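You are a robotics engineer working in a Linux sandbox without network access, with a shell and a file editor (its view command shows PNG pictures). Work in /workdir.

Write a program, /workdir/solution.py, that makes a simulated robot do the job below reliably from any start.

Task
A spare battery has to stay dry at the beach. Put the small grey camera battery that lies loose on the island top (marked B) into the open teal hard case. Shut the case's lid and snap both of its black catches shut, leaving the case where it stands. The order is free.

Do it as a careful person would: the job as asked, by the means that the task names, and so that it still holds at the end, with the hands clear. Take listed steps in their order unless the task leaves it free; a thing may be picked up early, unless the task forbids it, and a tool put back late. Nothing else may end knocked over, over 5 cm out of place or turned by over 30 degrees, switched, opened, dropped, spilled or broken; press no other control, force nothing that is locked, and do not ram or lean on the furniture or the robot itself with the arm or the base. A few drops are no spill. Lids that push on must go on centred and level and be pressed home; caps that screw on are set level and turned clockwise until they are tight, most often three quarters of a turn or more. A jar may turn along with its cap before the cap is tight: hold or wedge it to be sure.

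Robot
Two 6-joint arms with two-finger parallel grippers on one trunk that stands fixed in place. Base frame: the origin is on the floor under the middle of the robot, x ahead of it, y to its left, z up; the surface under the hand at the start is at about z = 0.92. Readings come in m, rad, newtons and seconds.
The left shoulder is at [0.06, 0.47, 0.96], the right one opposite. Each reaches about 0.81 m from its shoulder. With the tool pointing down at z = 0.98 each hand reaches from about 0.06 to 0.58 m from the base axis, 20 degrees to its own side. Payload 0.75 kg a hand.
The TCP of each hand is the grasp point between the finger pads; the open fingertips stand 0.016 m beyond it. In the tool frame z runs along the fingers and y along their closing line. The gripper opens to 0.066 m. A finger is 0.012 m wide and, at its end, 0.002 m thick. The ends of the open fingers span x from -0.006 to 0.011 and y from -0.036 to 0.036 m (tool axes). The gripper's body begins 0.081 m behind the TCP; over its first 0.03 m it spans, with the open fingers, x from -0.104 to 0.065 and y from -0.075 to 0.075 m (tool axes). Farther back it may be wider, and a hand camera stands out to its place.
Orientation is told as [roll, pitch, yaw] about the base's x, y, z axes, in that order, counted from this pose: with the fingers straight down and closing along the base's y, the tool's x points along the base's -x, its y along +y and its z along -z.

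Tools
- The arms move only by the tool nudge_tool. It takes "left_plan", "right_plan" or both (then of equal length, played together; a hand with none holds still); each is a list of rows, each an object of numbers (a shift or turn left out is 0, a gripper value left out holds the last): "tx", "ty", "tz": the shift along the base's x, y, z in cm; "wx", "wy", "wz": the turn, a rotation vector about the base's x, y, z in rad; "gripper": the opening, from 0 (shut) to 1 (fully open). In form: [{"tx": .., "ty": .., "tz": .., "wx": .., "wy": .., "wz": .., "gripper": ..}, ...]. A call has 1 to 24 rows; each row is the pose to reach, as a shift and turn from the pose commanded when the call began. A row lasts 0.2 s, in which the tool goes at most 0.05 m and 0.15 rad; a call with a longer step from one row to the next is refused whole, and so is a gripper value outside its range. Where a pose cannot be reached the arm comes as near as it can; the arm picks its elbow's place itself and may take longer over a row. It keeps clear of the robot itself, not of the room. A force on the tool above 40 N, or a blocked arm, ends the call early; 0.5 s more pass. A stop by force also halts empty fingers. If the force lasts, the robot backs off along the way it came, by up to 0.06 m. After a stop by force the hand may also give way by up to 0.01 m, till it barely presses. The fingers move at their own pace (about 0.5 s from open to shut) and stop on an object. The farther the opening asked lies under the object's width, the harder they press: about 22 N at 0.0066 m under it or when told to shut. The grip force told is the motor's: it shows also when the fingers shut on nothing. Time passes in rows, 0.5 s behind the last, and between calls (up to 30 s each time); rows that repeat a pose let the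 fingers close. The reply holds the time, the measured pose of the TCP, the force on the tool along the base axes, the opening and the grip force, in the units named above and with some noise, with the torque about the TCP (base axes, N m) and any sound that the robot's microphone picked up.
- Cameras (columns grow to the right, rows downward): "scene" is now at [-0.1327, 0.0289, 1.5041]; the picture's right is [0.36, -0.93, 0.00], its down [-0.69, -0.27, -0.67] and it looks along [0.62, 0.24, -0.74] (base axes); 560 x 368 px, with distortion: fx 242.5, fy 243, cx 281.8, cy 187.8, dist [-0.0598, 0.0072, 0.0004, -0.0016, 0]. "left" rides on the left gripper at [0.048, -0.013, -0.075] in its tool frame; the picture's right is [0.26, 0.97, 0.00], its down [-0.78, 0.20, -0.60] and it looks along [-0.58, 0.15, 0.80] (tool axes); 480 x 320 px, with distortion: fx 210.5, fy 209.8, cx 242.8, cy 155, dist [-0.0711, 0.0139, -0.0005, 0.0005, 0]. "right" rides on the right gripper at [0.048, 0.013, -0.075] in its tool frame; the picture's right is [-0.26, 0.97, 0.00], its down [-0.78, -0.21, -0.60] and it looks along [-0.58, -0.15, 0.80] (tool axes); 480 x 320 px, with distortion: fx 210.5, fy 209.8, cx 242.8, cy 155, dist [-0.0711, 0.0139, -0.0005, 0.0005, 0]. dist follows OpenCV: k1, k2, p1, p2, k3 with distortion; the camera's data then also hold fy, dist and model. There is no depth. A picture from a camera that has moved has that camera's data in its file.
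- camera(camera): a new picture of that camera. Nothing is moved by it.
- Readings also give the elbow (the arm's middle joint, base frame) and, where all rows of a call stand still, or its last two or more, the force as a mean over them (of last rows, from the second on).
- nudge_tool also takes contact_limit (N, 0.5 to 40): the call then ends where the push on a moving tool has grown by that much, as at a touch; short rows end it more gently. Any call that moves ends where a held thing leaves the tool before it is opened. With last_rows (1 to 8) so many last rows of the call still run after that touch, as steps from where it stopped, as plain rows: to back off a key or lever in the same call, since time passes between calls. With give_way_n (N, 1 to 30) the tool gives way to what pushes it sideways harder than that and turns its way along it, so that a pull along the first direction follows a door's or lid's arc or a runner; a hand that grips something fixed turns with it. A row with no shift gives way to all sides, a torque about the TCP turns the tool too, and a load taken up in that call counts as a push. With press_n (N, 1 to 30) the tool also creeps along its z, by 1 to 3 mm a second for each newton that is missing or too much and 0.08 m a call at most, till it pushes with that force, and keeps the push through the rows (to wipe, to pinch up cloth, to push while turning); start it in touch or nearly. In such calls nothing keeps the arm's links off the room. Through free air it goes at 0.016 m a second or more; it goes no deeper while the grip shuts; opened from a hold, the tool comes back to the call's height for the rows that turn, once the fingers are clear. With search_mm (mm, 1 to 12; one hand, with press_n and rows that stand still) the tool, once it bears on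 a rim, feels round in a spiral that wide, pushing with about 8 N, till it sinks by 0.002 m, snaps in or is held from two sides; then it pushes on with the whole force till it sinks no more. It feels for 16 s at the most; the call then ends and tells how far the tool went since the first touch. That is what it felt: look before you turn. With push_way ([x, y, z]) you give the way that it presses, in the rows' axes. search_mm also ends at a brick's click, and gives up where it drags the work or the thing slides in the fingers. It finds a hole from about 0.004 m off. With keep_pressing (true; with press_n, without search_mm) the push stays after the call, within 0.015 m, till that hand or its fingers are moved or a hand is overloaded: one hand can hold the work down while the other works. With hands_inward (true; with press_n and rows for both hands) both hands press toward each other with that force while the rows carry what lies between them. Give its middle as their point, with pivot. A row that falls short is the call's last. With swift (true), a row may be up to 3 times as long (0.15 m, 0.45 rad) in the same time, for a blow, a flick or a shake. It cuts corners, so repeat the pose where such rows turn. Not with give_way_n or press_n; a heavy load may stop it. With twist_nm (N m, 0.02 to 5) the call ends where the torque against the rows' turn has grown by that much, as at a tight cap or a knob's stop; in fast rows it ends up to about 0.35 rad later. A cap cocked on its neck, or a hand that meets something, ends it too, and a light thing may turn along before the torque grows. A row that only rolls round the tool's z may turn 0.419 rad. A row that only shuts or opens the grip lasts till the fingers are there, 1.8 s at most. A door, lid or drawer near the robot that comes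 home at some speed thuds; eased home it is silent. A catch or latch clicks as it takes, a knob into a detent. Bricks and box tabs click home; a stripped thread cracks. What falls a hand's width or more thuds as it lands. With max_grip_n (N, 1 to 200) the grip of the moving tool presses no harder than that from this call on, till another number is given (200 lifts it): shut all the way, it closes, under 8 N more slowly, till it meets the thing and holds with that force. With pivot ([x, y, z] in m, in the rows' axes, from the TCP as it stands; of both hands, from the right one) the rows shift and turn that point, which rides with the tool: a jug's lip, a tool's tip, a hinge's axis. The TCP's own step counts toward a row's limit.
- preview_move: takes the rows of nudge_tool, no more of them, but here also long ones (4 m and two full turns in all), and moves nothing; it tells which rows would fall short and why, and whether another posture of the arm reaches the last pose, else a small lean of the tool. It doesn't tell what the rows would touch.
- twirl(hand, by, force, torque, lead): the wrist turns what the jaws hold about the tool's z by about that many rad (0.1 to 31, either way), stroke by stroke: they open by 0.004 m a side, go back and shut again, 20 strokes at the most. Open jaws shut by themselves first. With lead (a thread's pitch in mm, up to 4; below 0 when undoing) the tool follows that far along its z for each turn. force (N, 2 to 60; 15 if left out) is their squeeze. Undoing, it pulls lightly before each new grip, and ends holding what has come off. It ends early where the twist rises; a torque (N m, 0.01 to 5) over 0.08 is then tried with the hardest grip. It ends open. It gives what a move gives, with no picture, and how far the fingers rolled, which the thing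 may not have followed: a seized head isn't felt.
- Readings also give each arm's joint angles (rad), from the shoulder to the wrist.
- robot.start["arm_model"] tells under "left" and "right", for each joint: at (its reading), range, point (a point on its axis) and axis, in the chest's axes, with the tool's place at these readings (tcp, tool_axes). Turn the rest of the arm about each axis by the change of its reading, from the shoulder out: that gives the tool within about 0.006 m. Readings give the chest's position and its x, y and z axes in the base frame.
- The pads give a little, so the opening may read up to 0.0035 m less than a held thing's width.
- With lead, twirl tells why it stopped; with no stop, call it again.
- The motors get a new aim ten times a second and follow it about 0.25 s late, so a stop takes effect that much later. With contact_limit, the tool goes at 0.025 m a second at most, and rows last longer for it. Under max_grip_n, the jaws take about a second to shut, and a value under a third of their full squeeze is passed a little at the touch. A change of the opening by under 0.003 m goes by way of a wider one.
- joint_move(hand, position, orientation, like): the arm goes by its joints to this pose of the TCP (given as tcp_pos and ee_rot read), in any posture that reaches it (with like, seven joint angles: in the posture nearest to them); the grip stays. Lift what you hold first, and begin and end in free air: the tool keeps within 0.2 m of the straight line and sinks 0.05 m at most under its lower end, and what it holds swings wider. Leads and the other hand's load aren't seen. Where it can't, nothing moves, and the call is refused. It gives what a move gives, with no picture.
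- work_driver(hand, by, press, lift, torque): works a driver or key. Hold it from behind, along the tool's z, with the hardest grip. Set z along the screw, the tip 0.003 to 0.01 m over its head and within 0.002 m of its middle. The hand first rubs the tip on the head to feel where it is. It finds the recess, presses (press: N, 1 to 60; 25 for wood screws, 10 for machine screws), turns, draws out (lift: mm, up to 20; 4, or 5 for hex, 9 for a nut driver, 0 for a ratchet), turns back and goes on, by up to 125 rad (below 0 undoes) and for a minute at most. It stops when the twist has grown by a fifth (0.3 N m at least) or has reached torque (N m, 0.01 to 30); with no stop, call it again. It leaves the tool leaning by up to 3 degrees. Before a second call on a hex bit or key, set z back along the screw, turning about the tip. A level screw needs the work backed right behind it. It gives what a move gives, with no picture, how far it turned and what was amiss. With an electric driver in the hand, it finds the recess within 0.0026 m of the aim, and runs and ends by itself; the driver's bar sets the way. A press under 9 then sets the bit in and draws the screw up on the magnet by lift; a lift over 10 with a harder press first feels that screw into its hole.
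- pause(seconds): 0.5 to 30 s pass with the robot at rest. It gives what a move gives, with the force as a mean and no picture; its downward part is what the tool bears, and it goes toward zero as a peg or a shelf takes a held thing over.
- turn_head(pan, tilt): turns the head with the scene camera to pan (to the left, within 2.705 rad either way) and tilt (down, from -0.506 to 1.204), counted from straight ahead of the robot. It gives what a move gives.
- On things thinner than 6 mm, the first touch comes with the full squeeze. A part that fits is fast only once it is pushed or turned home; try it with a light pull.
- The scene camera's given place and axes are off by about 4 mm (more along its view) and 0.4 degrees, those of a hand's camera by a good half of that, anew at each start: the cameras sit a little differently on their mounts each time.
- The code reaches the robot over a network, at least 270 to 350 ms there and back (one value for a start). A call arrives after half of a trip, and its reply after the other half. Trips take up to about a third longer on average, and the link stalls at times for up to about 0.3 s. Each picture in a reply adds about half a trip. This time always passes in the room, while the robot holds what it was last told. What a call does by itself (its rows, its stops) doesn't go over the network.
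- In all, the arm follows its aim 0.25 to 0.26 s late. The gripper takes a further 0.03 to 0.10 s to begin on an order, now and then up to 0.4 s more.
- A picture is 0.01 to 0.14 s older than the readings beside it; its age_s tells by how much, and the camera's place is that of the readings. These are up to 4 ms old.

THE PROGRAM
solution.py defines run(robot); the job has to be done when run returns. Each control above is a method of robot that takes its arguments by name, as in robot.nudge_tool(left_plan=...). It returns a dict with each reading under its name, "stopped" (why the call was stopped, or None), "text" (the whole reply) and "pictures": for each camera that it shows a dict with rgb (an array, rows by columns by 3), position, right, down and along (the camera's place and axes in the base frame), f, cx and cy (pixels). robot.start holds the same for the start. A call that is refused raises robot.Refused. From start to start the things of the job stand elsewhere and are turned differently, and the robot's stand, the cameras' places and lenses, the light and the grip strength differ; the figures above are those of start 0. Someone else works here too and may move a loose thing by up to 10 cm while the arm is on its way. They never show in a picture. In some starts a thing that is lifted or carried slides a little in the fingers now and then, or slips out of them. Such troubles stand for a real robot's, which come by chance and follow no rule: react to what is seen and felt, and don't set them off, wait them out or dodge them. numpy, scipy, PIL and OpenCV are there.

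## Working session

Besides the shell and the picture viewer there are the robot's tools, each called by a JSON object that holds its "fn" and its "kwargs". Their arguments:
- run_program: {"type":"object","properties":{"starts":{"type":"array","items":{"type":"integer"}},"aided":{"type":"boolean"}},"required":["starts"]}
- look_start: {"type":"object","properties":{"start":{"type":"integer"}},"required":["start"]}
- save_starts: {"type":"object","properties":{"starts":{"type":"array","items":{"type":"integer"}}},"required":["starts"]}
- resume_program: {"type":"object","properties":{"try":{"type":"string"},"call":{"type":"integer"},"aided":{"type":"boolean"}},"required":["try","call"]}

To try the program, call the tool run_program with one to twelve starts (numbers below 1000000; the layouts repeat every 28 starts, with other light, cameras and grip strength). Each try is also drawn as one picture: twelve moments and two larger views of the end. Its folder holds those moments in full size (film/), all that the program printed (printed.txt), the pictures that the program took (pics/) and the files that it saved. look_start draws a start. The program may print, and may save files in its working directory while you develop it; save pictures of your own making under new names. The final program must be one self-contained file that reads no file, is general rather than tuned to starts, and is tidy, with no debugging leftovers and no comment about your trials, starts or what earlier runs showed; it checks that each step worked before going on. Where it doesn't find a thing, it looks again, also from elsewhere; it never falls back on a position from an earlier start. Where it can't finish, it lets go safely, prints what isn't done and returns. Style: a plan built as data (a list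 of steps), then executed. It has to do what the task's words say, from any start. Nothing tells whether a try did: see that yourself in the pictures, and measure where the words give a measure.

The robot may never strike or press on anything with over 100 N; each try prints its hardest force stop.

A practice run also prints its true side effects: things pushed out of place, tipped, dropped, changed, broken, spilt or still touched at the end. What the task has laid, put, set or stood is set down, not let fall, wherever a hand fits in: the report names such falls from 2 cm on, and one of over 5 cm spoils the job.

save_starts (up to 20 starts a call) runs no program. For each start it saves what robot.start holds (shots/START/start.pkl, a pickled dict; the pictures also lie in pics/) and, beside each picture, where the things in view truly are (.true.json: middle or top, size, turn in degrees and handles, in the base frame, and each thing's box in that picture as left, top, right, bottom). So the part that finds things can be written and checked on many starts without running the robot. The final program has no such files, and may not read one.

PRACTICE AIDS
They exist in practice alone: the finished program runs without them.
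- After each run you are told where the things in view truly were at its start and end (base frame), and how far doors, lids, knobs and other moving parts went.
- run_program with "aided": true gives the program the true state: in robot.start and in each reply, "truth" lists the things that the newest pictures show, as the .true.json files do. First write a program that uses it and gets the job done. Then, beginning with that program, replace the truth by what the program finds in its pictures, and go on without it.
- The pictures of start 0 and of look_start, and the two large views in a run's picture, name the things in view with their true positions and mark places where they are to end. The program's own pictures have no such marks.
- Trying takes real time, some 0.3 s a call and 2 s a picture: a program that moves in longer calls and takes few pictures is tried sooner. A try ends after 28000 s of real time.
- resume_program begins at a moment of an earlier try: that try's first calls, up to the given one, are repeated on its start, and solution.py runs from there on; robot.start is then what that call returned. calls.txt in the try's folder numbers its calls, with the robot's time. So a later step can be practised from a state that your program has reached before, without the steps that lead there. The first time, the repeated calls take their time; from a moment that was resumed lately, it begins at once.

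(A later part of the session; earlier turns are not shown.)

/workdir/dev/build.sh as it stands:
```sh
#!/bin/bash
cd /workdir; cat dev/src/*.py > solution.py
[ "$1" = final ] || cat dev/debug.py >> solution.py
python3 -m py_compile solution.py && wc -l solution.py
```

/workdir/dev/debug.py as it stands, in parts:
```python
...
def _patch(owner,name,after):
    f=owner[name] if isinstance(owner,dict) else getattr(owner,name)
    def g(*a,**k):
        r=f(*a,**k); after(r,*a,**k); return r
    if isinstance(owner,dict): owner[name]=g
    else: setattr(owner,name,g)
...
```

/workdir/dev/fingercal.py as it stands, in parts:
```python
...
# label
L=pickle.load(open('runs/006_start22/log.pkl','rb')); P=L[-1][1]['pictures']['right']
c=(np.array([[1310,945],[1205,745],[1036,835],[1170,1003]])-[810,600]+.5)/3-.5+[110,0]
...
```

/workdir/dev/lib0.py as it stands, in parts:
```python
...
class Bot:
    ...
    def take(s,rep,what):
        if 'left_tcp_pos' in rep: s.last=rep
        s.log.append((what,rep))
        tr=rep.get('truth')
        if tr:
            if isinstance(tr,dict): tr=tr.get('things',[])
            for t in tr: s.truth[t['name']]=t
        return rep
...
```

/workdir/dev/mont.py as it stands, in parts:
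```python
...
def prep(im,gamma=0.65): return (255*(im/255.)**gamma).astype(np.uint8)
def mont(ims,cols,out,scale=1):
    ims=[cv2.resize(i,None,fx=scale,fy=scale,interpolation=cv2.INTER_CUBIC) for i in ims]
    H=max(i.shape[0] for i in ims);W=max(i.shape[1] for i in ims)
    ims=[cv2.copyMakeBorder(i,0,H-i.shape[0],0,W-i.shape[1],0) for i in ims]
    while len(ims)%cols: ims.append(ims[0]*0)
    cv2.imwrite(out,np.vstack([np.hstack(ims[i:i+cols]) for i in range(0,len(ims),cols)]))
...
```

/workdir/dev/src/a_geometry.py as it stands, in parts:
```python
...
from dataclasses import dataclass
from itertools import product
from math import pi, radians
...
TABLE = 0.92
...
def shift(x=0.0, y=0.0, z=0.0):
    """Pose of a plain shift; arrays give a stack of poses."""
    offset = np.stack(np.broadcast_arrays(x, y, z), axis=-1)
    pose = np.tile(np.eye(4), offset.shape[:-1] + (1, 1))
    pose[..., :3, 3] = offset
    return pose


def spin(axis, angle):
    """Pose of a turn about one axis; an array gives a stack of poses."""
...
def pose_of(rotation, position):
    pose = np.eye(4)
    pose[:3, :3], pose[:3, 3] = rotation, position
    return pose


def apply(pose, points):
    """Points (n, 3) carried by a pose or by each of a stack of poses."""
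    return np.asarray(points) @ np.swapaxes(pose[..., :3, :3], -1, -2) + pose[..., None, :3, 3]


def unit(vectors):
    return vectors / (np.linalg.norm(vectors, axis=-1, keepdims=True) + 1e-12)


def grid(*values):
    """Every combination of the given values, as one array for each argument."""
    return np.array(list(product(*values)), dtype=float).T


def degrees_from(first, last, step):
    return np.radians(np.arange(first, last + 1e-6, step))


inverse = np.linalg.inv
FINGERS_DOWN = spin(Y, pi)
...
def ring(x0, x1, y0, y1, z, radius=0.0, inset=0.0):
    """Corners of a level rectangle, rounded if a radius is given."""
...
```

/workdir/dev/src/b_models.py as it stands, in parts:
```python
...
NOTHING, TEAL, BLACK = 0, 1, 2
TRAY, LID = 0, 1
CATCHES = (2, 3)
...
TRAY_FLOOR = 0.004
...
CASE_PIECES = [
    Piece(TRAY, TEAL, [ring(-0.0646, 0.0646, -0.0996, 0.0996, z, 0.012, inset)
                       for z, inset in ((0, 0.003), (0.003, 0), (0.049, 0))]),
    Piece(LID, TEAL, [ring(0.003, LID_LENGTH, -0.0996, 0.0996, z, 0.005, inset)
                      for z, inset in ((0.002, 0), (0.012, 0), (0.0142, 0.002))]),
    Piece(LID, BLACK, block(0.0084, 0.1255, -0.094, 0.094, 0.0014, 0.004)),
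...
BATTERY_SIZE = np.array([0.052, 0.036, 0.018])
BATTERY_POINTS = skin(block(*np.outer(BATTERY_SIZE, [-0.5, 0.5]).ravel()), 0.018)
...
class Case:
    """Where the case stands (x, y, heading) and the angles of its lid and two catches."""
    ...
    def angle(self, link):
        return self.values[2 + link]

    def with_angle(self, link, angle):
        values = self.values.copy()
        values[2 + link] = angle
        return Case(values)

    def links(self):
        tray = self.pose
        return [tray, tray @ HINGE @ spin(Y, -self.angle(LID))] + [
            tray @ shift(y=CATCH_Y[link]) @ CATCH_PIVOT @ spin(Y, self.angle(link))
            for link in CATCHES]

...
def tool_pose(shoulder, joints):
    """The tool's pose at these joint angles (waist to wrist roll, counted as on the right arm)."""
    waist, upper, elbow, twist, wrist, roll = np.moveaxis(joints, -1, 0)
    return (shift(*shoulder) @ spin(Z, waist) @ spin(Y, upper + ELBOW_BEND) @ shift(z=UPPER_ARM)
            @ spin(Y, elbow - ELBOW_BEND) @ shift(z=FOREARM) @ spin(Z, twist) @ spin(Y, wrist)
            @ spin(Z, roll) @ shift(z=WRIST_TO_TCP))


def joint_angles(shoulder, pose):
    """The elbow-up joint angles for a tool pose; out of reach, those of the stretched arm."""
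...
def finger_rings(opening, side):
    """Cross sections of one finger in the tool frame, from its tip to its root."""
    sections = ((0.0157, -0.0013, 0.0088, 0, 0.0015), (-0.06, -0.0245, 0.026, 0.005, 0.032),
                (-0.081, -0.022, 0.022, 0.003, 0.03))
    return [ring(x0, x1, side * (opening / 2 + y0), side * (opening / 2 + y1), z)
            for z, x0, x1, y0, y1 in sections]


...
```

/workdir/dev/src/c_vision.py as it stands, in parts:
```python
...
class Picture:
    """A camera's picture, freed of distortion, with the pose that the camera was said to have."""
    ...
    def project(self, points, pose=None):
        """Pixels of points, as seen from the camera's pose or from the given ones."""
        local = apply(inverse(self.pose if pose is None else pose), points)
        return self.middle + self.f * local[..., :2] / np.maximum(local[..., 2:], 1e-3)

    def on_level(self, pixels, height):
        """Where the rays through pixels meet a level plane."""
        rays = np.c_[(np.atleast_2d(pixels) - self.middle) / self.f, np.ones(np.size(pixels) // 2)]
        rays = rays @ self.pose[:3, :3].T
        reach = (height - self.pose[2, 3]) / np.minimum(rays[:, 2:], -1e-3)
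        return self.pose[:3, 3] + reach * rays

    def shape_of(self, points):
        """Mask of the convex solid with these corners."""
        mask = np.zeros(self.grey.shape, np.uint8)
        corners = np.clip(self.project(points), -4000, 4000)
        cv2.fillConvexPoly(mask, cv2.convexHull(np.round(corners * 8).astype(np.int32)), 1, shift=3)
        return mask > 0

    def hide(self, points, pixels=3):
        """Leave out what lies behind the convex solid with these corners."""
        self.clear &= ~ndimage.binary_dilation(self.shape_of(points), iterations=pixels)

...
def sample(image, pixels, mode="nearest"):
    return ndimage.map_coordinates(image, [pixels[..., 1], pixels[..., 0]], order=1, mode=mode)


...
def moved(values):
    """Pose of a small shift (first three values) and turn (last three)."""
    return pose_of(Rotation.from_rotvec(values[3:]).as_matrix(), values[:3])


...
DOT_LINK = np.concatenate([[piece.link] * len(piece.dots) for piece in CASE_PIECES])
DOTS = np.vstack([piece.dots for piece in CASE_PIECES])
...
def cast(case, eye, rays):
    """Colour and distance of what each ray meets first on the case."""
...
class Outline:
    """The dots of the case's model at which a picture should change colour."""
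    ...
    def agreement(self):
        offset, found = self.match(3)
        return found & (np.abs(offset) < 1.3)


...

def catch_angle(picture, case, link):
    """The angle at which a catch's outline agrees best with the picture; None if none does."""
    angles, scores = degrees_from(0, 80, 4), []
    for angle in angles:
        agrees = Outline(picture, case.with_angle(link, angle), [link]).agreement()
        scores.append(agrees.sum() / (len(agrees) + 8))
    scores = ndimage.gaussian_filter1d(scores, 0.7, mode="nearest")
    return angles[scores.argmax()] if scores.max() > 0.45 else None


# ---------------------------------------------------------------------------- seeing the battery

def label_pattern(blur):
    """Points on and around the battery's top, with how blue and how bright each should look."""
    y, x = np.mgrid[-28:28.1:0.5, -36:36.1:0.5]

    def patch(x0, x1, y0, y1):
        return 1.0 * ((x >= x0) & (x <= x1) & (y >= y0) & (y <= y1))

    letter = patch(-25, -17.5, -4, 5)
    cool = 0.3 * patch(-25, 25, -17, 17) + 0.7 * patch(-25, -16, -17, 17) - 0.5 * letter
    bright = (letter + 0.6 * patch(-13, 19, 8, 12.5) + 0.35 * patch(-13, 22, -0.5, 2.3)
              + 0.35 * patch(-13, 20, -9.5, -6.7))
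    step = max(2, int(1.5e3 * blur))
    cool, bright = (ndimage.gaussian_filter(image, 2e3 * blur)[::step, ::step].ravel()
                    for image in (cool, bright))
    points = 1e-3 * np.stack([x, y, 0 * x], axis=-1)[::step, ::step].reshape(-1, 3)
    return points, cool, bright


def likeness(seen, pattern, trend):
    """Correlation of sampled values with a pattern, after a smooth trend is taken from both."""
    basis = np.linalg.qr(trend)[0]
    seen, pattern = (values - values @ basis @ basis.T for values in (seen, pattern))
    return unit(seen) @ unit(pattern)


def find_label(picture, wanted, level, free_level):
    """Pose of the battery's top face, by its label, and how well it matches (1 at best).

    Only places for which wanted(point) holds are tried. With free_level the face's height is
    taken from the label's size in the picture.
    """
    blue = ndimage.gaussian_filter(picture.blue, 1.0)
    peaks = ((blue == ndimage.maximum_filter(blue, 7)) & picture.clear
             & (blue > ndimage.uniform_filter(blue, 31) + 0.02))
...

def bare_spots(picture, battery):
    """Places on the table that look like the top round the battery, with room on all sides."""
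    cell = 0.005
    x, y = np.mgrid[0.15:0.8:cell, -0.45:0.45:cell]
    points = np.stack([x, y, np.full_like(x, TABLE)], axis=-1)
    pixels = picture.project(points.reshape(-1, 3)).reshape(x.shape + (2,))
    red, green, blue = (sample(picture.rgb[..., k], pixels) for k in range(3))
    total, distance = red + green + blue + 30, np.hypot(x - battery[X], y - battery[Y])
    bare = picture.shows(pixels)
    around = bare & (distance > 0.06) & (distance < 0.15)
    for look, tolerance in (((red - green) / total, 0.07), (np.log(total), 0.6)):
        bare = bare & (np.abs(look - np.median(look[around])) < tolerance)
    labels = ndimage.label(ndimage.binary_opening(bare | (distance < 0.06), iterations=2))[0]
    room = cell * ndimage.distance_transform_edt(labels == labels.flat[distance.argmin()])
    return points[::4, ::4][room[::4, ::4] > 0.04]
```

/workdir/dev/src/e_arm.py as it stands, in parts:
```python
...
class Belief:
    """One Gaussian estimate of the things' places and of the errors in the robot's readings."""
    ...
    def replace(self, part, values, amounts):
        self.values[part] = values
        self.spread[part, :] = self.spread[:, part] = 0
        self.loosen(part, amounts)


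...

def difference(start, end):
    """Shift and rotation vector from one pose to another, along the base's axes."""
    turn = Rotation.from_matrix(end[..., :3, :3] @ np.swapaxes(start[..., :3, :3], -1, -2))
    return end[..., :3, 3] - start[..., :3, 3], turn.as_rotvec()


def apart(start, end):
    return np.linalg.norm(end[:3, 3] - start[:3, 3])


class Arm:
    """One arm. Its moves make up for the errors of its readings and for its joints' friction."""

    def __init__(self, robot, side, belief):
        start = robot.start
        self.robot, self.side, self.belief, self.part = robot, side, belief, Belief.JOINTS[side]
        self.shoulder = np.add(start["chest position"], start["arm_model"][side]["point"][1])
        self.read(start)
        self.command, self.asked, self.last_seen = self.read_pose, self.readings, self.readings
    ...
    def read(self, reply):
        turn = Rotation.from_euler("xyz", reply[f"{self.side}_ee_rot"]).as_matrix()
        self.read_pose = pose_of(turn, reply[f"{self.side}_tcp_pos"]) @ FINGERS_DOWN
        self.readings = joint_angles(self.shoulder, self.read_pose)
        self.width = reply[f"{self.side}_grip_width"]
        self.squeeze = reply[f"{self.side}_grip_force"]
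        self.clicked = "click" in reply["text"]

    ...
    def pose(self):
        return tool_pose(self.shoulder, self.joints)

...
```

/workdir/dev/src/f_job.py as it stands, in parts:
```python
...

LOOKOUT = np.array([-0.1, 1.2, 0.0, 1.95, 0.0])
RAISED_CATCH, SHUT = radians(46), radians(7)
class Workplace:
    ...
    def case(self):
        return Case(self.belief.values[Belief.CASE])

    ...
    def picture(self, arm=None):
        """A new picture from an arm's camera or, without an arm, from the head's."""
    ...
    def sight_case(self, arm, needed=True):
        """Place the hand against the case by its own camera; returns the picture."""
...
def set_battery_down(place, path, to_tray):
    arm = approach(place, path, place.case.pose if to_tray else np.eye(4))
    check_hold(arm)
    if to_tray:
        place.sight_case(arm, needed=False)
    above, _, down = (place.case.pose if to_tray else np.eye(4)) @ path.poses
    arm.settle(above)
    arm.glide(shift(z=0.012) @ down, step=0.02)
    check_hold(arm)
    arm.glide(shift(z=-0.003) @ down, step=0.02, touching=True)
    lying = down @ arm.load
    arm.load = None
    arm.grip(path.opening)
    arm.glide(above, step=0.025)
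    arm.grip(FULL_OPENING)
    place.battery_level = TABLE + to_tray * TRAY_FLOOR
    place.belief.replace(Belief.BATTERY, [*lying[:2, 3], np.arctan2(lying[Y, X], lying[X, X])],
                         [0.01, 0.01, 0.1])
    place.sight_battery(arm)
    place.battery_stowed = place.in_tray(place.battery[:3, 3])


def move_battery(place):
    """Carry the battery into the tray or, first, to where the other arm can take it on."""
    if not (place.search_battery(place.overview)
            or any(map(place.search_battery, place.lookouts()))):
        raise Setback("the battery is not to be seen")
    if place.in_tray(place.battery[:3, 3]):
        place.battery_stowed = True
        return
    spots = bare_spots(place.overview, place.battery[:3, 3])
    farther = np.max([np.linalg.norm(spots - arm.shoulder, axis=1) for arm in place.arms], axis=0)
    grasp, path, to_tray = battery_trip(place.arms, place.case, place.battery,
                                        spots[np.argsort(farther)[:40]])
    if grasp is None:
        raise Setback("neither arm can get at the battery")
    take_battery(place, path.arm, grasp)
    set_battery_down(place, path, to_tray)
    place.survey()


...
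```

View /workdir/dev/m.png

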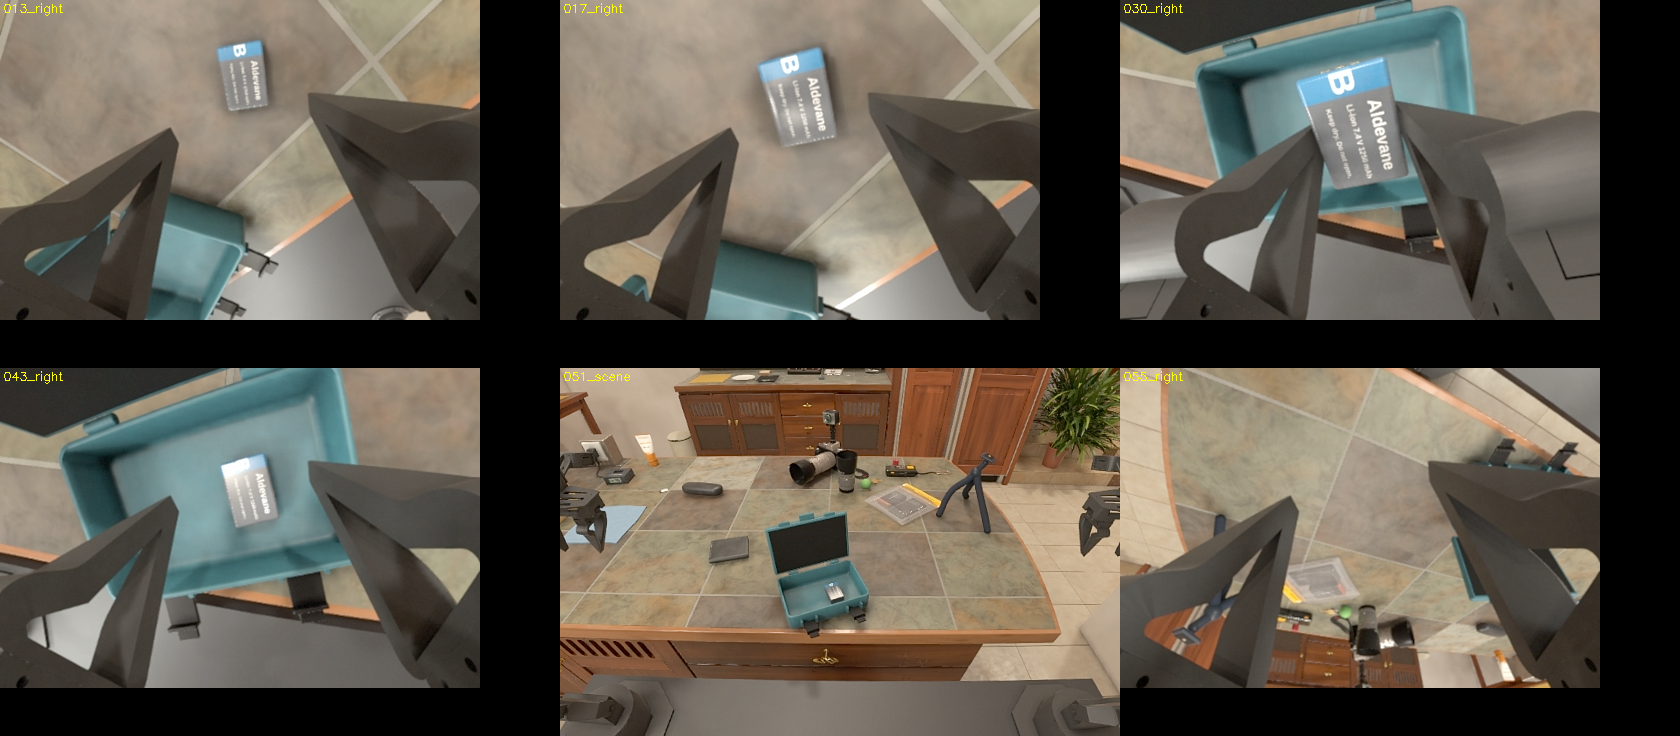

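```bash
cd /workdir && python3 - <<'E'
p='/workdir/dev/src/c_vision.py'; s=open(p).read()
a=s.index('def find_label('); b=s.index('def bare_spots(')
s=s[:a]+'''def label_score(picture, spot):
    """A function that tells how well the picture shows the label at poses near a spot."""
    blur = max(0.0009, np.linalg.norm(spot - picture.pose[:3, 3]) / picture.f)
    points, cool, bright = label_pattern(round(blur, 4))
    face = (np.abs(points[:, X]) < 0.0235) & (np.abs(points[:, Y]) < 0.0155)
    plane = np.c_[np.ones(len(points)), points[:, :2]]

    def score(poses):
        pixels = picture.project(apply(poses, points))
        return (0.6 * likeness(sample(picture.cool, pixels), cool, plane[:, :1])
                + 0.4 * likeness(sample(picture.grey, pixels[..., face, :]), bright[face],
                                 plane[face]))
    return score


def find_label(picture, wanted, level, free_level):
    """Pose of the battery's top face, by its label, and how well it matches (1 at best).

    Only places for which wanted(point) holds are tried. With free_level the face's height is
    taken from the label's size in the picture.
    """
    blue = ndimage.gaussian_filter(picture.blue, 1.0)
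    peaks = ((blue == ndimage.maximum_filter(blue, 7)) & picture.clear
             & (blue > ndimage.uniform_filter(blue, 31) + 0.02))
    pixels = np.argwhere(peaks)[np.argsort(-blue[peaks])][:, ::-1]
    spots = [spot for spot in picture.on_level(pixels, level) if wanted(spot)]
    heading, aside = grid(degrees_from(0, 350, 10), np.linspace(-0.012, 0.012, 7))
    guesses, found = [], [(None, 0.0)]
    for spot in spots[:10 if free_level else 30]:
        score = label_score(picture, spot)
        poses = shift(*spot) @ spin(Z, heading) @ shift(0.0205, aside)
        scores = score(poses)
        guesses.append((scores.max(), poses[scores.argmax()], score))
    for _, guess, score in sorted(guesses, key=lambda guess: -guess[0])[:3]:
        ray = unit(guess[:3, 3] - picture.pose[:3, 3])

        def top(x, y, turn, depth=0.0):
            return shift(*(ray * depth / 3e2)) @ guess @ shift(x / 1e3, y / 1e3) @ spin(Z, turn / 30)

        simplex = 2 * np.eye(4 + free_level, 3 + free_level, -1)
        result = minimize(lambda v: 0.002 * np.sum(v[3:] ** 2) - score(top(*v)), simplex[0],
                          method="Nelder-Mead",
                          options={"initial_simplex": simplex, "xatol": 0.05, "fatol": 1e-4})
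        found.append((top(*result.x), -result.fun))
    return max(found, key=lambda pair: pair[1])


def shows_in_tray(picture, case):
    """Whether something of the battery's size that is not teal shows inside the tray."""
    mouth = picture.shape_of(apply(case.pose, ring(-0.055, 0.055, -0.09, 0.09, 0.05)))
    lid = case.links()[LID]
    if apply(inverse(lid), [picture.pose[:3, 3]])[0, Z] > 0:
        mouth &= ~picture.shape_of(apply(lid, CASE_PIECES[1].corners))
    labels = ndimage.label(ndimage.binary_opening(mouth & picture.clear & ~picture.teal))[0]
    largest = np.bincount(labels.ravel(), minlength=2)[1:].max()
    area = largest * (apart(picture.pose, case.pose) / picture.f) ** 2
    return 0.3 < area / (BATTERY_SIZE[X] * BATTERY_SIZE[Y]) < 3


'''+s[b:]
s=s.replace("def label_pattern(blur):","@cache\ndef label_pattern(blur):")
open(p,'w').write(s)
p='/workdir/dev/src/a_geometry.py'; s=open(p).read()
s=s.replace("from itertools import product","from functools import cache\nfrom itertools import product")
p2='/workdir/dev/src/e_arm.py'; e=open(p2).read()
a=e.index('def difference('); b=e.index('class Arm:')
blk=e[a:b]; open(p2,'w').write(e[:a]+e[b:])
s=s.replace("def unit(vectors):",blk+"def unit(vectors):")
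open(p,'w').write(s)
p='/workdir/dev/src/f_job.py'; s=open(p).read()
a=s.index("    place.battery_level = TABLE + to_tray * TRAY_FLOOR"); b=s.index("def move_battery")
s=s[:a]+'''    if to_tray:
        place.battery_stowed = shows_in_tray(place.sight_case(arm), place.case)


'''+s[b:]
s=s.replace("    lying = down @ arm.load\n","")
s=s.replace("LOOKOUT = np.array([-0.1, 1.2, 0.0, 1.95, 0.0])","LOOKOUT = np.array([-0.45, 1.7, 0.0, 1.25, 0.0])")
open(p,'w').write(s)
E
cat >> dev/debug.py <<'E'
_patch(_G,'shows_in_tray',lambda r,*a:print('   in tray',r))
E
dev/build.sh; python3 -c "
exec(open('dev/tv.py').read())
np.set_printoptions(precision=3)
print(tool_pose(np.array([0,0,.96]),np.r_[0,-0.45, 1.7, 0.0, 1.25, 0.0]))"; python3 /tmp/t4.py | cut -d' ' -f1-3 | tr '\n' ';'
```

```text
1497 solution.py
[[-0.801  0.     0.598  0.327]
 [ 0.     1.     0.     0.   ]
 [-0.598  0.    -0.801  1.191]
 [ 0.     0.     0.     1.   ]]
0 0.83 0.67;1 0.87 0.62;2 0.83 0.58;3 0.82 0.55;4 0.83 0.49;5 0.49 0.63;6 0.85 0.65;7 0.82 0.66;8 0.87 0.54;9 0.78 0.5;10 0.79 0.56;11 0.87 0.57;12 0.81 0.55;13 0.87 0.5;15 0.88 0.55;16 0.86 0.64;17 0.84 0.54;18 0.84 0.65;19 0.81 0.54;20 0.86 0.56;21 0.9 0.58;22 0.8 0.61;23 0.82 0.65;24 0.84 0.52;25 0.83 0.68;26 0.84 0.54;27 0.87 0.58;
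```

{"fn": "run_program", "kwargs": {"starts": [1], "aided": true}}

```text
start 1: the program ran to its end; ended at 234 s after 138 calls; force stops 0; side effects: none; picture: runs/012_start1/film.png
truly, at the start (base frame, m): camera battery middle [0.436, -0.179, 0.929], turned 140.0 degrees; hard case middle [0.346, 0.05, 0.945], turned -69.0 degrees; hard case lid middle [0.433, 0.084, 1.037], turned to 100.4 degrees (shut 0.0, open 120.0); left case catch middle [0.245, 0.069, 0.948], turned to 80.0 degrees (shut 0.0, open 80.0); right case catch middle [0.285, -0.033, 0.948], turned to 80.0 degrees (shut 0.0, open 80.0); wallet middle [0.528, 0.34, 0.929], turned -76.0 degrees; tripod leg middle [0.64, -0.457, 0.95], turned to -0.0 degrees (shut -60.0, open 60.0); tripod leg middle [0.672, -0.442, 0.996], turned to -0.0 degrees (shut -60.0, open 60.0); tripod leg middle [0.705, -0.426, 1.042], turned to -0.0 degrees (shut -60.0, open 60.0); tripod head middle [0.722, -0.434, 1.132], turned to 12.0 degrees (shut -45.0, open 45.0); flexible tripod middle [0.73, -0.422, 1.096], turned -90.0 degrees
truly, at the end (base frame, m): hard case middle [0.346, 0.05, 0.945], turned -69.0 degrees; hard case lid middle [0.35, 0.052, 0.977], turned to -0.0 degrees (shut 0.0, open 120.0); left case catch middle [0.244, 0.07, 0.948], turned to 80.0 degrees (shut 0.0, open 80.0); right case catch middle [0.295, -0.028, 0.967], turned to 16.9 degrees (shut 0.0, open 80.0); wallet middle [0.528, 0.34, 0.929], turned -76.0 degrees; tripod leg middle [0.64, -0.457, 0.95], turned to -0.0 degrees (shut -60.0, open 60.0)
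truly, parts that move: hard case lid turns from 0 (shut) to 120 (open) degrees: 100.4 at the start, -0 to 100.4 on the way, -0 at the end; left case catch turns from 0 (shut) to 80 (open) degrees: 80 at the start, 80 to 80 on the way, 80 at the end; right case catch turns from 0 (shut) to 80 (open) degrees: 80 at the start, 16.9 to 80 on the way, 16.9 at the end; tripod leg turns from -60 (shut) to 60 (open) degrees: -0 at the start, -0 to -0 on the way, -0 at the end; tripod leg turns from -60 (shut) to 60 (open) degrees: -0 at the start, -0 to -0 on the way, -0 at the end; tripod leg turns from -60 (shut) to 60 (open) degrees: -0 at the start, -0 to -0 on the way, -0 at the end; tripod head turns from -45 (shut) to 45 (open) degrees: 12 at the start, 12 to 12 on the way, 12 at the end; tripod leg turns from -60 (shut) to 60 (open) degrees: -0 at the start, -0 to -0 on the way, -0 at the end
 0.2 true -0.0 80.0 18.3
== #92 raise_catch
  path right cost 0.2 heading -90 lean 55 open 0.066
   #94 go_to right err [ 1.8 -2.6 -9.5]
 #95 fit q [0.81, 0.8] hand shift [ 1.   0.  -0.2] case 0.357 0.053 -158.7 ang [-0.2 81.2 83. ] err [6.8 1.4] 0.3 true -0.0 80.0 18.3 dq[ 16.  -2.   1. -36. -36. -89.]
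   #97 glide {'step': 0.03} err [-1.2  1.3 -0. ]
 #98 fit q [0.76, 0.76] hand shift [ 0.   0.3 -0.1] case 0.357 0.054 -158.6 ang [-0.4 81.6 82.9] err [6.5 1.7] 0.4 true -0.0 80.0 18.3 dq[ 16.  -2.   2. -36. -37. -88.]
   #98 settle err [-1.2  1.  -0.1]
   #101 glide {} err [ 0.2  0.1 -1.1]
   #107 glide {'step': 0.012} err [ 1.5 -0.8 -1. ]
   #108 glide {'step': 0.08} err [ 1.3 -1.3  4. ]
 #109 fit q [0.78, 0.78] hand shift [ 0.1 -0.4  0.2] case 0.358 0.053 -158.7 ang [-0.3 81.6 82.9] err [7.  1.5] 0.3 true -0.0 80.0 16.9 dq[ 16.  -2.   2. -35. -37. -90.]
   catch 3 None
Trying to raise one catch: the catch is not to be seen.
== #109 recover
   #110 grip 0.066 -> 0.0661 0N
   #111 glide {'step': 0.08} err [ 0.1 -1.2 -1.4]
   #112 go_to right err [-3.   0.6  5.2]
 #114 fit q [0.97, 0.97, 0.97, 0.97] hand shift case 0.357 0.053 -158.8 ang [-0.5 81.9 83. ] err [6.5 1.1] 0.2 true -0.0 80.0 16.9
== #114 raise_catch
  path right cost 0.2 heading -90 lean 55 open 0.066
   #116 go_to right err [-7.8  3.5 -4.2]
 #117 fit q [0.8, 0.79] hand shift [ 0.4 -0.2 -0.2] case 0.357 0.053 -158.8 ang [-0.2 81.6 83. ] err [6.7 1.1] 0.2 true -0.0 80.0 16.9 dq[ 16.  -2.   2. -35. -37. -91.]
   #119 glide {'step': 0.03} err [-0.2  0.6 -0.9]
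 #120 fit q [0.81, 0.81] hand shift [-0.2 -0.8 -0.6] case 0.358 0.052 -158.7 ang [-0.4 81.8 82.9] err [6.9 0.4] 0.3 true -0.0 80.0 16.9 dq[ 16.  -1.   2. -36. -39. -92.]
   #123 settle err [ 0.7 -0.4  0. ]
   #126 glide {} err [-0.7 -0.7  0.1]
   #131 glide {'step': 0.012} err [ 0.  -0.3  0.6]
   #132 glide {'step': 0.08} err [-0.3  2.8  2.9]
 #133 fit q [0.84, 0.84] hand shift [1.1 1.  0.3] case 0.358 0.054 -158.6 ang [-0.4 81.8 83. ] err [7.5 1.9] 0.4 true -0.0 80.0 16.9 dq[ 16.  -1.   1. -36. -38. -93.]
   catch 3 None
Trying to raise one catch: the catch is not to be seen.
== #133 recover
   #134 grip 0.066 -> 0.0661 0N
   #135 glide {'step': 0.08} err [-0.5 -2.6 -2. ]
   #136 go_to right err [-3.3  0.3  5.7]
 #138 fit q [0.97, 0.97, 0.97, 0.97] hand shift case 0.357 0.053 -158.8 ang [-0.2 82.  83.1] err [6.7 1.4] 0.2 true -0.0 80.0 16.9
Not done: raise one catch; snap one catch shut; raise the other catch; snap the other catch shut
cpu 18
```

```bash
cd /workdir && sed -n 22,55p runs/012_start1/printed.txt; cat > dev/replay.py <<'E'
import glob,sys,pickle,time
for f in sorted(glob.glob('/workdir/dev/src/[a-f]_*.py')): exec(open(f).read())
sys.path.insert(0,'/workdir/dev'); from mont import mont,prep
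np.set_printoptions(precision=1,suppress=True,linewidth=200)
def load(run):
    "list of dicts: one per case fit"
    LOG,FITS=pickle.load(open(run+'/log.pkl','rb')); byn={e[0]:e for e in LOG}; out=[]
    for n,v0,s0,v1,pose,mounts,widths,loads in FITS:
        while byn[n][1]!='camera': n-=1
        _,_,k,r,_=byn[n]; name=k['camera']; P=Picture(r['pictures'][name]); said=P.pose
        if name!='scene':
            i=int(name=='right'); sh=np.array([.06,.47-.94*i,.96]); part=Belief.JOINTS[name]
            last=next(byn[m][3] for m in range(n,0,-1) if 'left_tcp_pos' in byn[m][3])
            rd=joint_angles(sh,pose_of(Rotation.from_euler('xyz',last[name+'_ee_rot']).as_matrix(),last[name+'_tcp_pos'])@FINGERS_DOWN)
            rd=joint_angles(sh,pose@inverse(mounts[i]))-v1[part]
            P.pose_at=lambda v,sh=sh,rd=rd,part=part,m=mounts[i]: tool_pose(sh,rd+v[part])@m
            for side in (1,-1): P.hide(apply(said@inverse(mounts[i]),np.vstack(finger_rings(widths[i],side)[:2])),5)
            if loads[i] is not None: P.hide(apply(said@inverse(mounts[i])@loads[i],BATTERY_POINTS),12)
        else: P.pose_at=lambda v,said=said: said@moved(v[Belief.HEAD])
        P.pose=pose; T={t['name']:t for t in (r.get('truth') or [])}
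        out.append(dict(n=n,name=name,P=P,v0=v0,s0=s0,v=v1,T=T,run=run))
    return out
def draw(e,case=None,links=(0,1,2,3),scale=1):
    P=e['P']; case=case or Case(e['v'][:6]); im=prep(P.rgb[...,::-1].clip(0,255)); im[~P.clear]=im[~P.clear]*.7+np.array([40,0,0])
    im=cv2.resize(im,None,fx=scale,fy=scale,interpolation=cv2.INTER_CUBIC)
    o=Outline(P,case,links)
    if len(o.pixels):
      for p,a,t in zip(o.pixels,o.agreement(),o.is_teal): cv2.circle(im,tuple(int(x) for x in np.round((p+.5)*scale-.5)),1,((0,255,0) if t else (0,255,255)) if a else (0,0,255),-1)
    cv2.putText(im,'%s #%d %s'%(e['run'][-11:],e['n'],e['name']),(3,12),0,.4,(0,255,255),1); return im
def truecase(e):
    c=Case(e['v'][:6].copy())
    for k,nm in ((2,'left case catch'),(3,'right case catch')):
        if nm in e['T']: c=c.with_angle(k,radians(e['T'][nm]['now']))
    return c
E
cat > /tmp/r1.py <<'E'
exec(open('/workdir/dev/replay.py').read())
E=[e for e in load('runs/012_start1') if e['name']!='scene']
print([e['n'] for e in E])
mont([draw(e,truecase(e),scale=1.5) for e in E[2:8]],3,'dev/m.png',.8)
E
python3 /tmp/r1.py
```

```text
   #23 settle err [-0.2  1.  -0.8]
   #26 glide {'step': 0.02} err [ 0.5 -0.4  2.9]
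   #27 glide {'step': 0.02, 'touching': True} err [0.6 0.6 1. ]
   #28 grip 0.052 -> 0.0520 0N
   #31 glide {'step': 0.025} err [0.6 0.9 2.4]
   #32 grip 0.066 -> 0.0661 0N
 #33 fit q [0.79, 0.79] hand shift [ 0.4 -0.3 -0.1] case 0.360 0.050 -159.5 ang [100.2  80.2  80.9] err [ 9.  -1.7] -0.5 true 100.4 80.0 80.0 dq[ 12.  -2.   8. -38. -35. -72.]
   in tray True
   #35 go_to right err [-0.6 -5.1  5.1]
 #37 fit q [0.86, 0.86, 0.86, 0.86] hand shift case 0.359 0.049 -159.1 ang [100.5  80.5  81.2] err [ 8.7 -2.5] -0.1 true 100.4 80.0 80.0
== #37 shut_lid
  path left cost 0.6 heading 60 lean 35 open 0.000
   #39 go_to left err [-0.5 -0.6 -1.9]
 #40 fit q [1.0, 1.0] hand shift [-8.   5.8 -4. ] case 0.356 0.053 -158.4 ang [100.5  81.7  81.6] err [5.2 1. ] 0.6 true 100.4 80.0 80.0 dq[ -9.   6. -12.  47.  -3.   7.]
   #43 glide {'step': 0.03} err [0.1 0.2 0.6]
   #43 settle err [0.1 0.2 0.6]
   #44 nudge_tool ['heard: thud']
   #45 glide {'step': 0.08} err [-2.  -1.   1.6]
   #46 go_to left err [-0.9  1.1  6.9]
 #48 fit q [0.99, 0.99, 0.99, 0.33] hand shift case 0.356 0.052 -158.8 ang [-1.  81.7 82. ] err [ 5.7 -0.1] 0.2 true -0.0 80.0 80.0
== #48 raise_catch
  path right cost 0.2 heading -90 lean 50 open 0.066
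   #50 go_to right err [-6.4  0.9 -3.9]
 #51 fit q [0.82, 0.82] hand shift [0.6 0.  2.7] case 0.357 0.052 -158.7 ang [-0.1 80.9 82.4] err [6.3 0.7] 0.3 true -0.0 80.0 80.0 dq[ 16.  -3.  -1. -38. -33. -80.]
   #53 glide {'step': 0.03} err [ 0.3 -0.8 -0.4]
 #54 fit q [0.73, 0.74] hand shift [ 0.1  0.1 -0.7] case 0.357 0.053 -158.6 ang [-0.2 81.1 82.6] err [6.3 0.8] 0.4 true -0.0 80.0 80.0 dq[ 17.  -2.  -0. -39. -34. -80.]
   #54 settle err [ 0.2 -1.  -1.1]
   #57 glide {} err [ 1.  -1.5 -0.2]
   #63 glide {'step': 0.012} err [0.2 0.3 0.8]
   #64 glide {'step': 0.08} err [ 2.9 -0.9  3.9]
 #65 fit q [0.7, 0.7] hand shift [-0.9  0.5  0.1] case 0.357 0.053 -158.9 ang [-0.2 81.  82.7] err [6.2 0.8] 0.1 true -0.0 80.0 18.3 dq[ 17.  -2.   0. -38. -35. -82.]
   catch 3 None
Trying to raise one catch: the catch is not to be seen.
== #65 recover
[22, 33, 40, 51, 54, 65, 73, 76, 87, 95, 98, 109, 117, 120, 133]
```

View /workdir/dev/m.png

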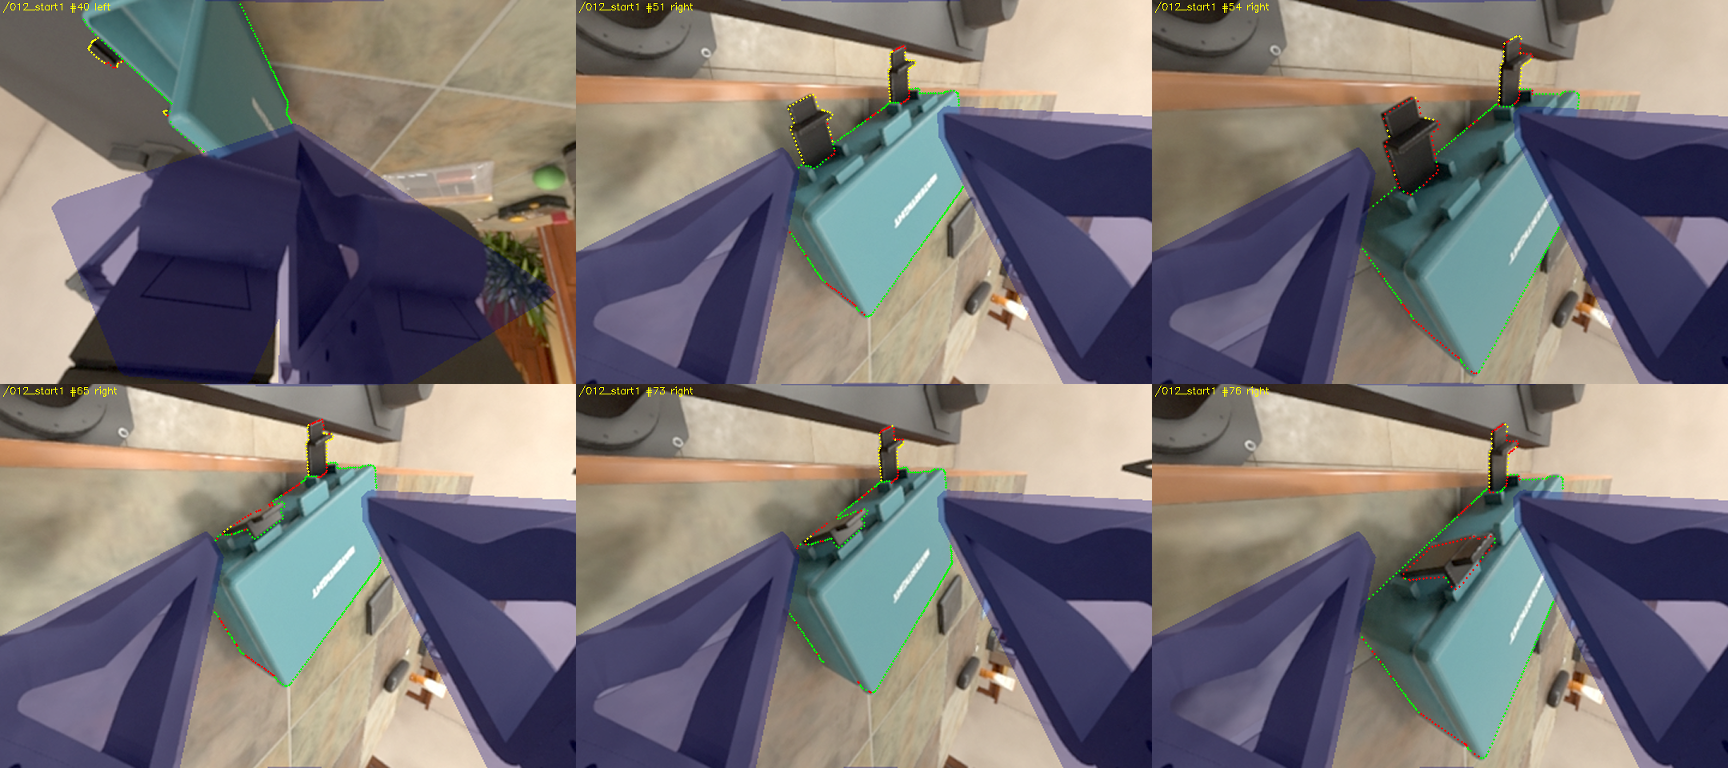

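```bash
cd /workdir && python3 - <<'E'
p='/workdir/dev/src/c_vision.py'; s=open(p).read()
a=s.index('def catch_angle('); b=s.index('# ---------------------------------------------------------------------------- seeing the battery')
s=s[:a]+'''def catch_angle(picture, case, link):
    """The angle at which a catch best covers what looks like it; None if it does not show."""
    angles = degrees_from(0, 80, 2.5)
    cases = [case.with_angle(link, angle) for angle in angles]
    swept = np.vstack([apply(one.links()[link], DOTS[DOT_LINK == link]) for one in cases[::4]])
    pixels = np.argwhere(picture.shape_of(swept) & picture.clear)
    if len(pixels) < 100:
        return None
    rows, columns = pixels[::len(pixels) // 1500 + 1].T
    eye, rays = picture.pose[:3, 3], picture.rays(np.c_[columns, rows])
    colours = np.array([cast(one, eye, rays)[0] for one in cases])
    grey, teal = picture.grey[rows, columns], picture.teal[rows, columns]
    before_teal = (colours == TEAL).any(axis=0)
    table = np.percentile(grey, 80) if before_teal.all() else np.percentile(grey[~before_teal], 80)
    evidence = np.where(teal, -1, np.where(before_teal, 1, np.clip(2 - 4 * grey / table, -1, 1) / 2))
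    scores = (colours == BLACK) @ evidence
    best = scores.argmax()
    return angles[best] if scores[best] > 0.15 * np.sum(colours[best] == BLACK) + 5 else None


'''+s[b:]
s=s.replace('''    def on_level(self, pixels, height):
        """Where the rays through pixels meet a level plane."""
        rays = np.c_[(np.atleast_2d(pixels) - self.middle) / self.f, np.ones(np.size(pixels) // 2)]
        rays = rays @ self.pose[:3, :3].T
''','''    def rays(self, pixels):
        local = np.c_[(np.atleast_2d(pixels) - self.middle) / self.f, np.ones(np.size(pixels) // 2)]
        return local @ self.pose[:3, :3].T

    def on_level(self, pixels, height):
        """Where the rays through pixels meet a level plane."""
        rays = self.rays(pixels)
''')
open(p,'w').write(s)
E
cat > /tmp/r2.py <<'E'
exec(open('/workdir/dev/replay.py').read())
for run in sys.argv[1:]:
  for e in load(run):
    c=truecase(e); t=time.time()
    if c.angle(1)>.2: continue
    r=[catch_angle(e['P'],Case(e['v'][:6]),k) for k in CATCHES]
    print(e['n'],e['name'],[None if a is None else round(np.degrees(a)) for a in r],np.degrees(c.values[4:]),'%.2f'%(time.time()-t))
E
python3 /tmp/r2.py runs/012_start1; dev/build.sh
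```

```text
48 scene [48, None] [80. 80.] 0.07
51 right [80, None] [80. 80.] 0.16
54 right [80, 80] [80. 80.] 0.16
65 right [80, 20] [80.  18.3] 0.15
70 scene [None, 20] [80.  18.3] 0.07
73 right [80, 20] [80.  18.3] 0.15
76 right [80, 20] [80.  18.3] 0.16
87 right [80, 20] [80.  18.3] 0.15
92 scene [None, 20] [80.  18.3] 0.07
95 right [80, 20] [80.  18.3] 0.16
98 right [80, 20] [80.  18.3] 0.16
109 right [80, 20] [80.  16.9] 0.15
114 scene [50, 20] [80.  16.9] 0.07
117 right [80, 20] [80.  16.9] 0.16
120 right [80, 20] [80.  16.9] 0.17
133 right [80, 20] [80.  16.9] 0.15
138 scene [None, 20] [80.  16.9] 0.07
1510 solution.py
```

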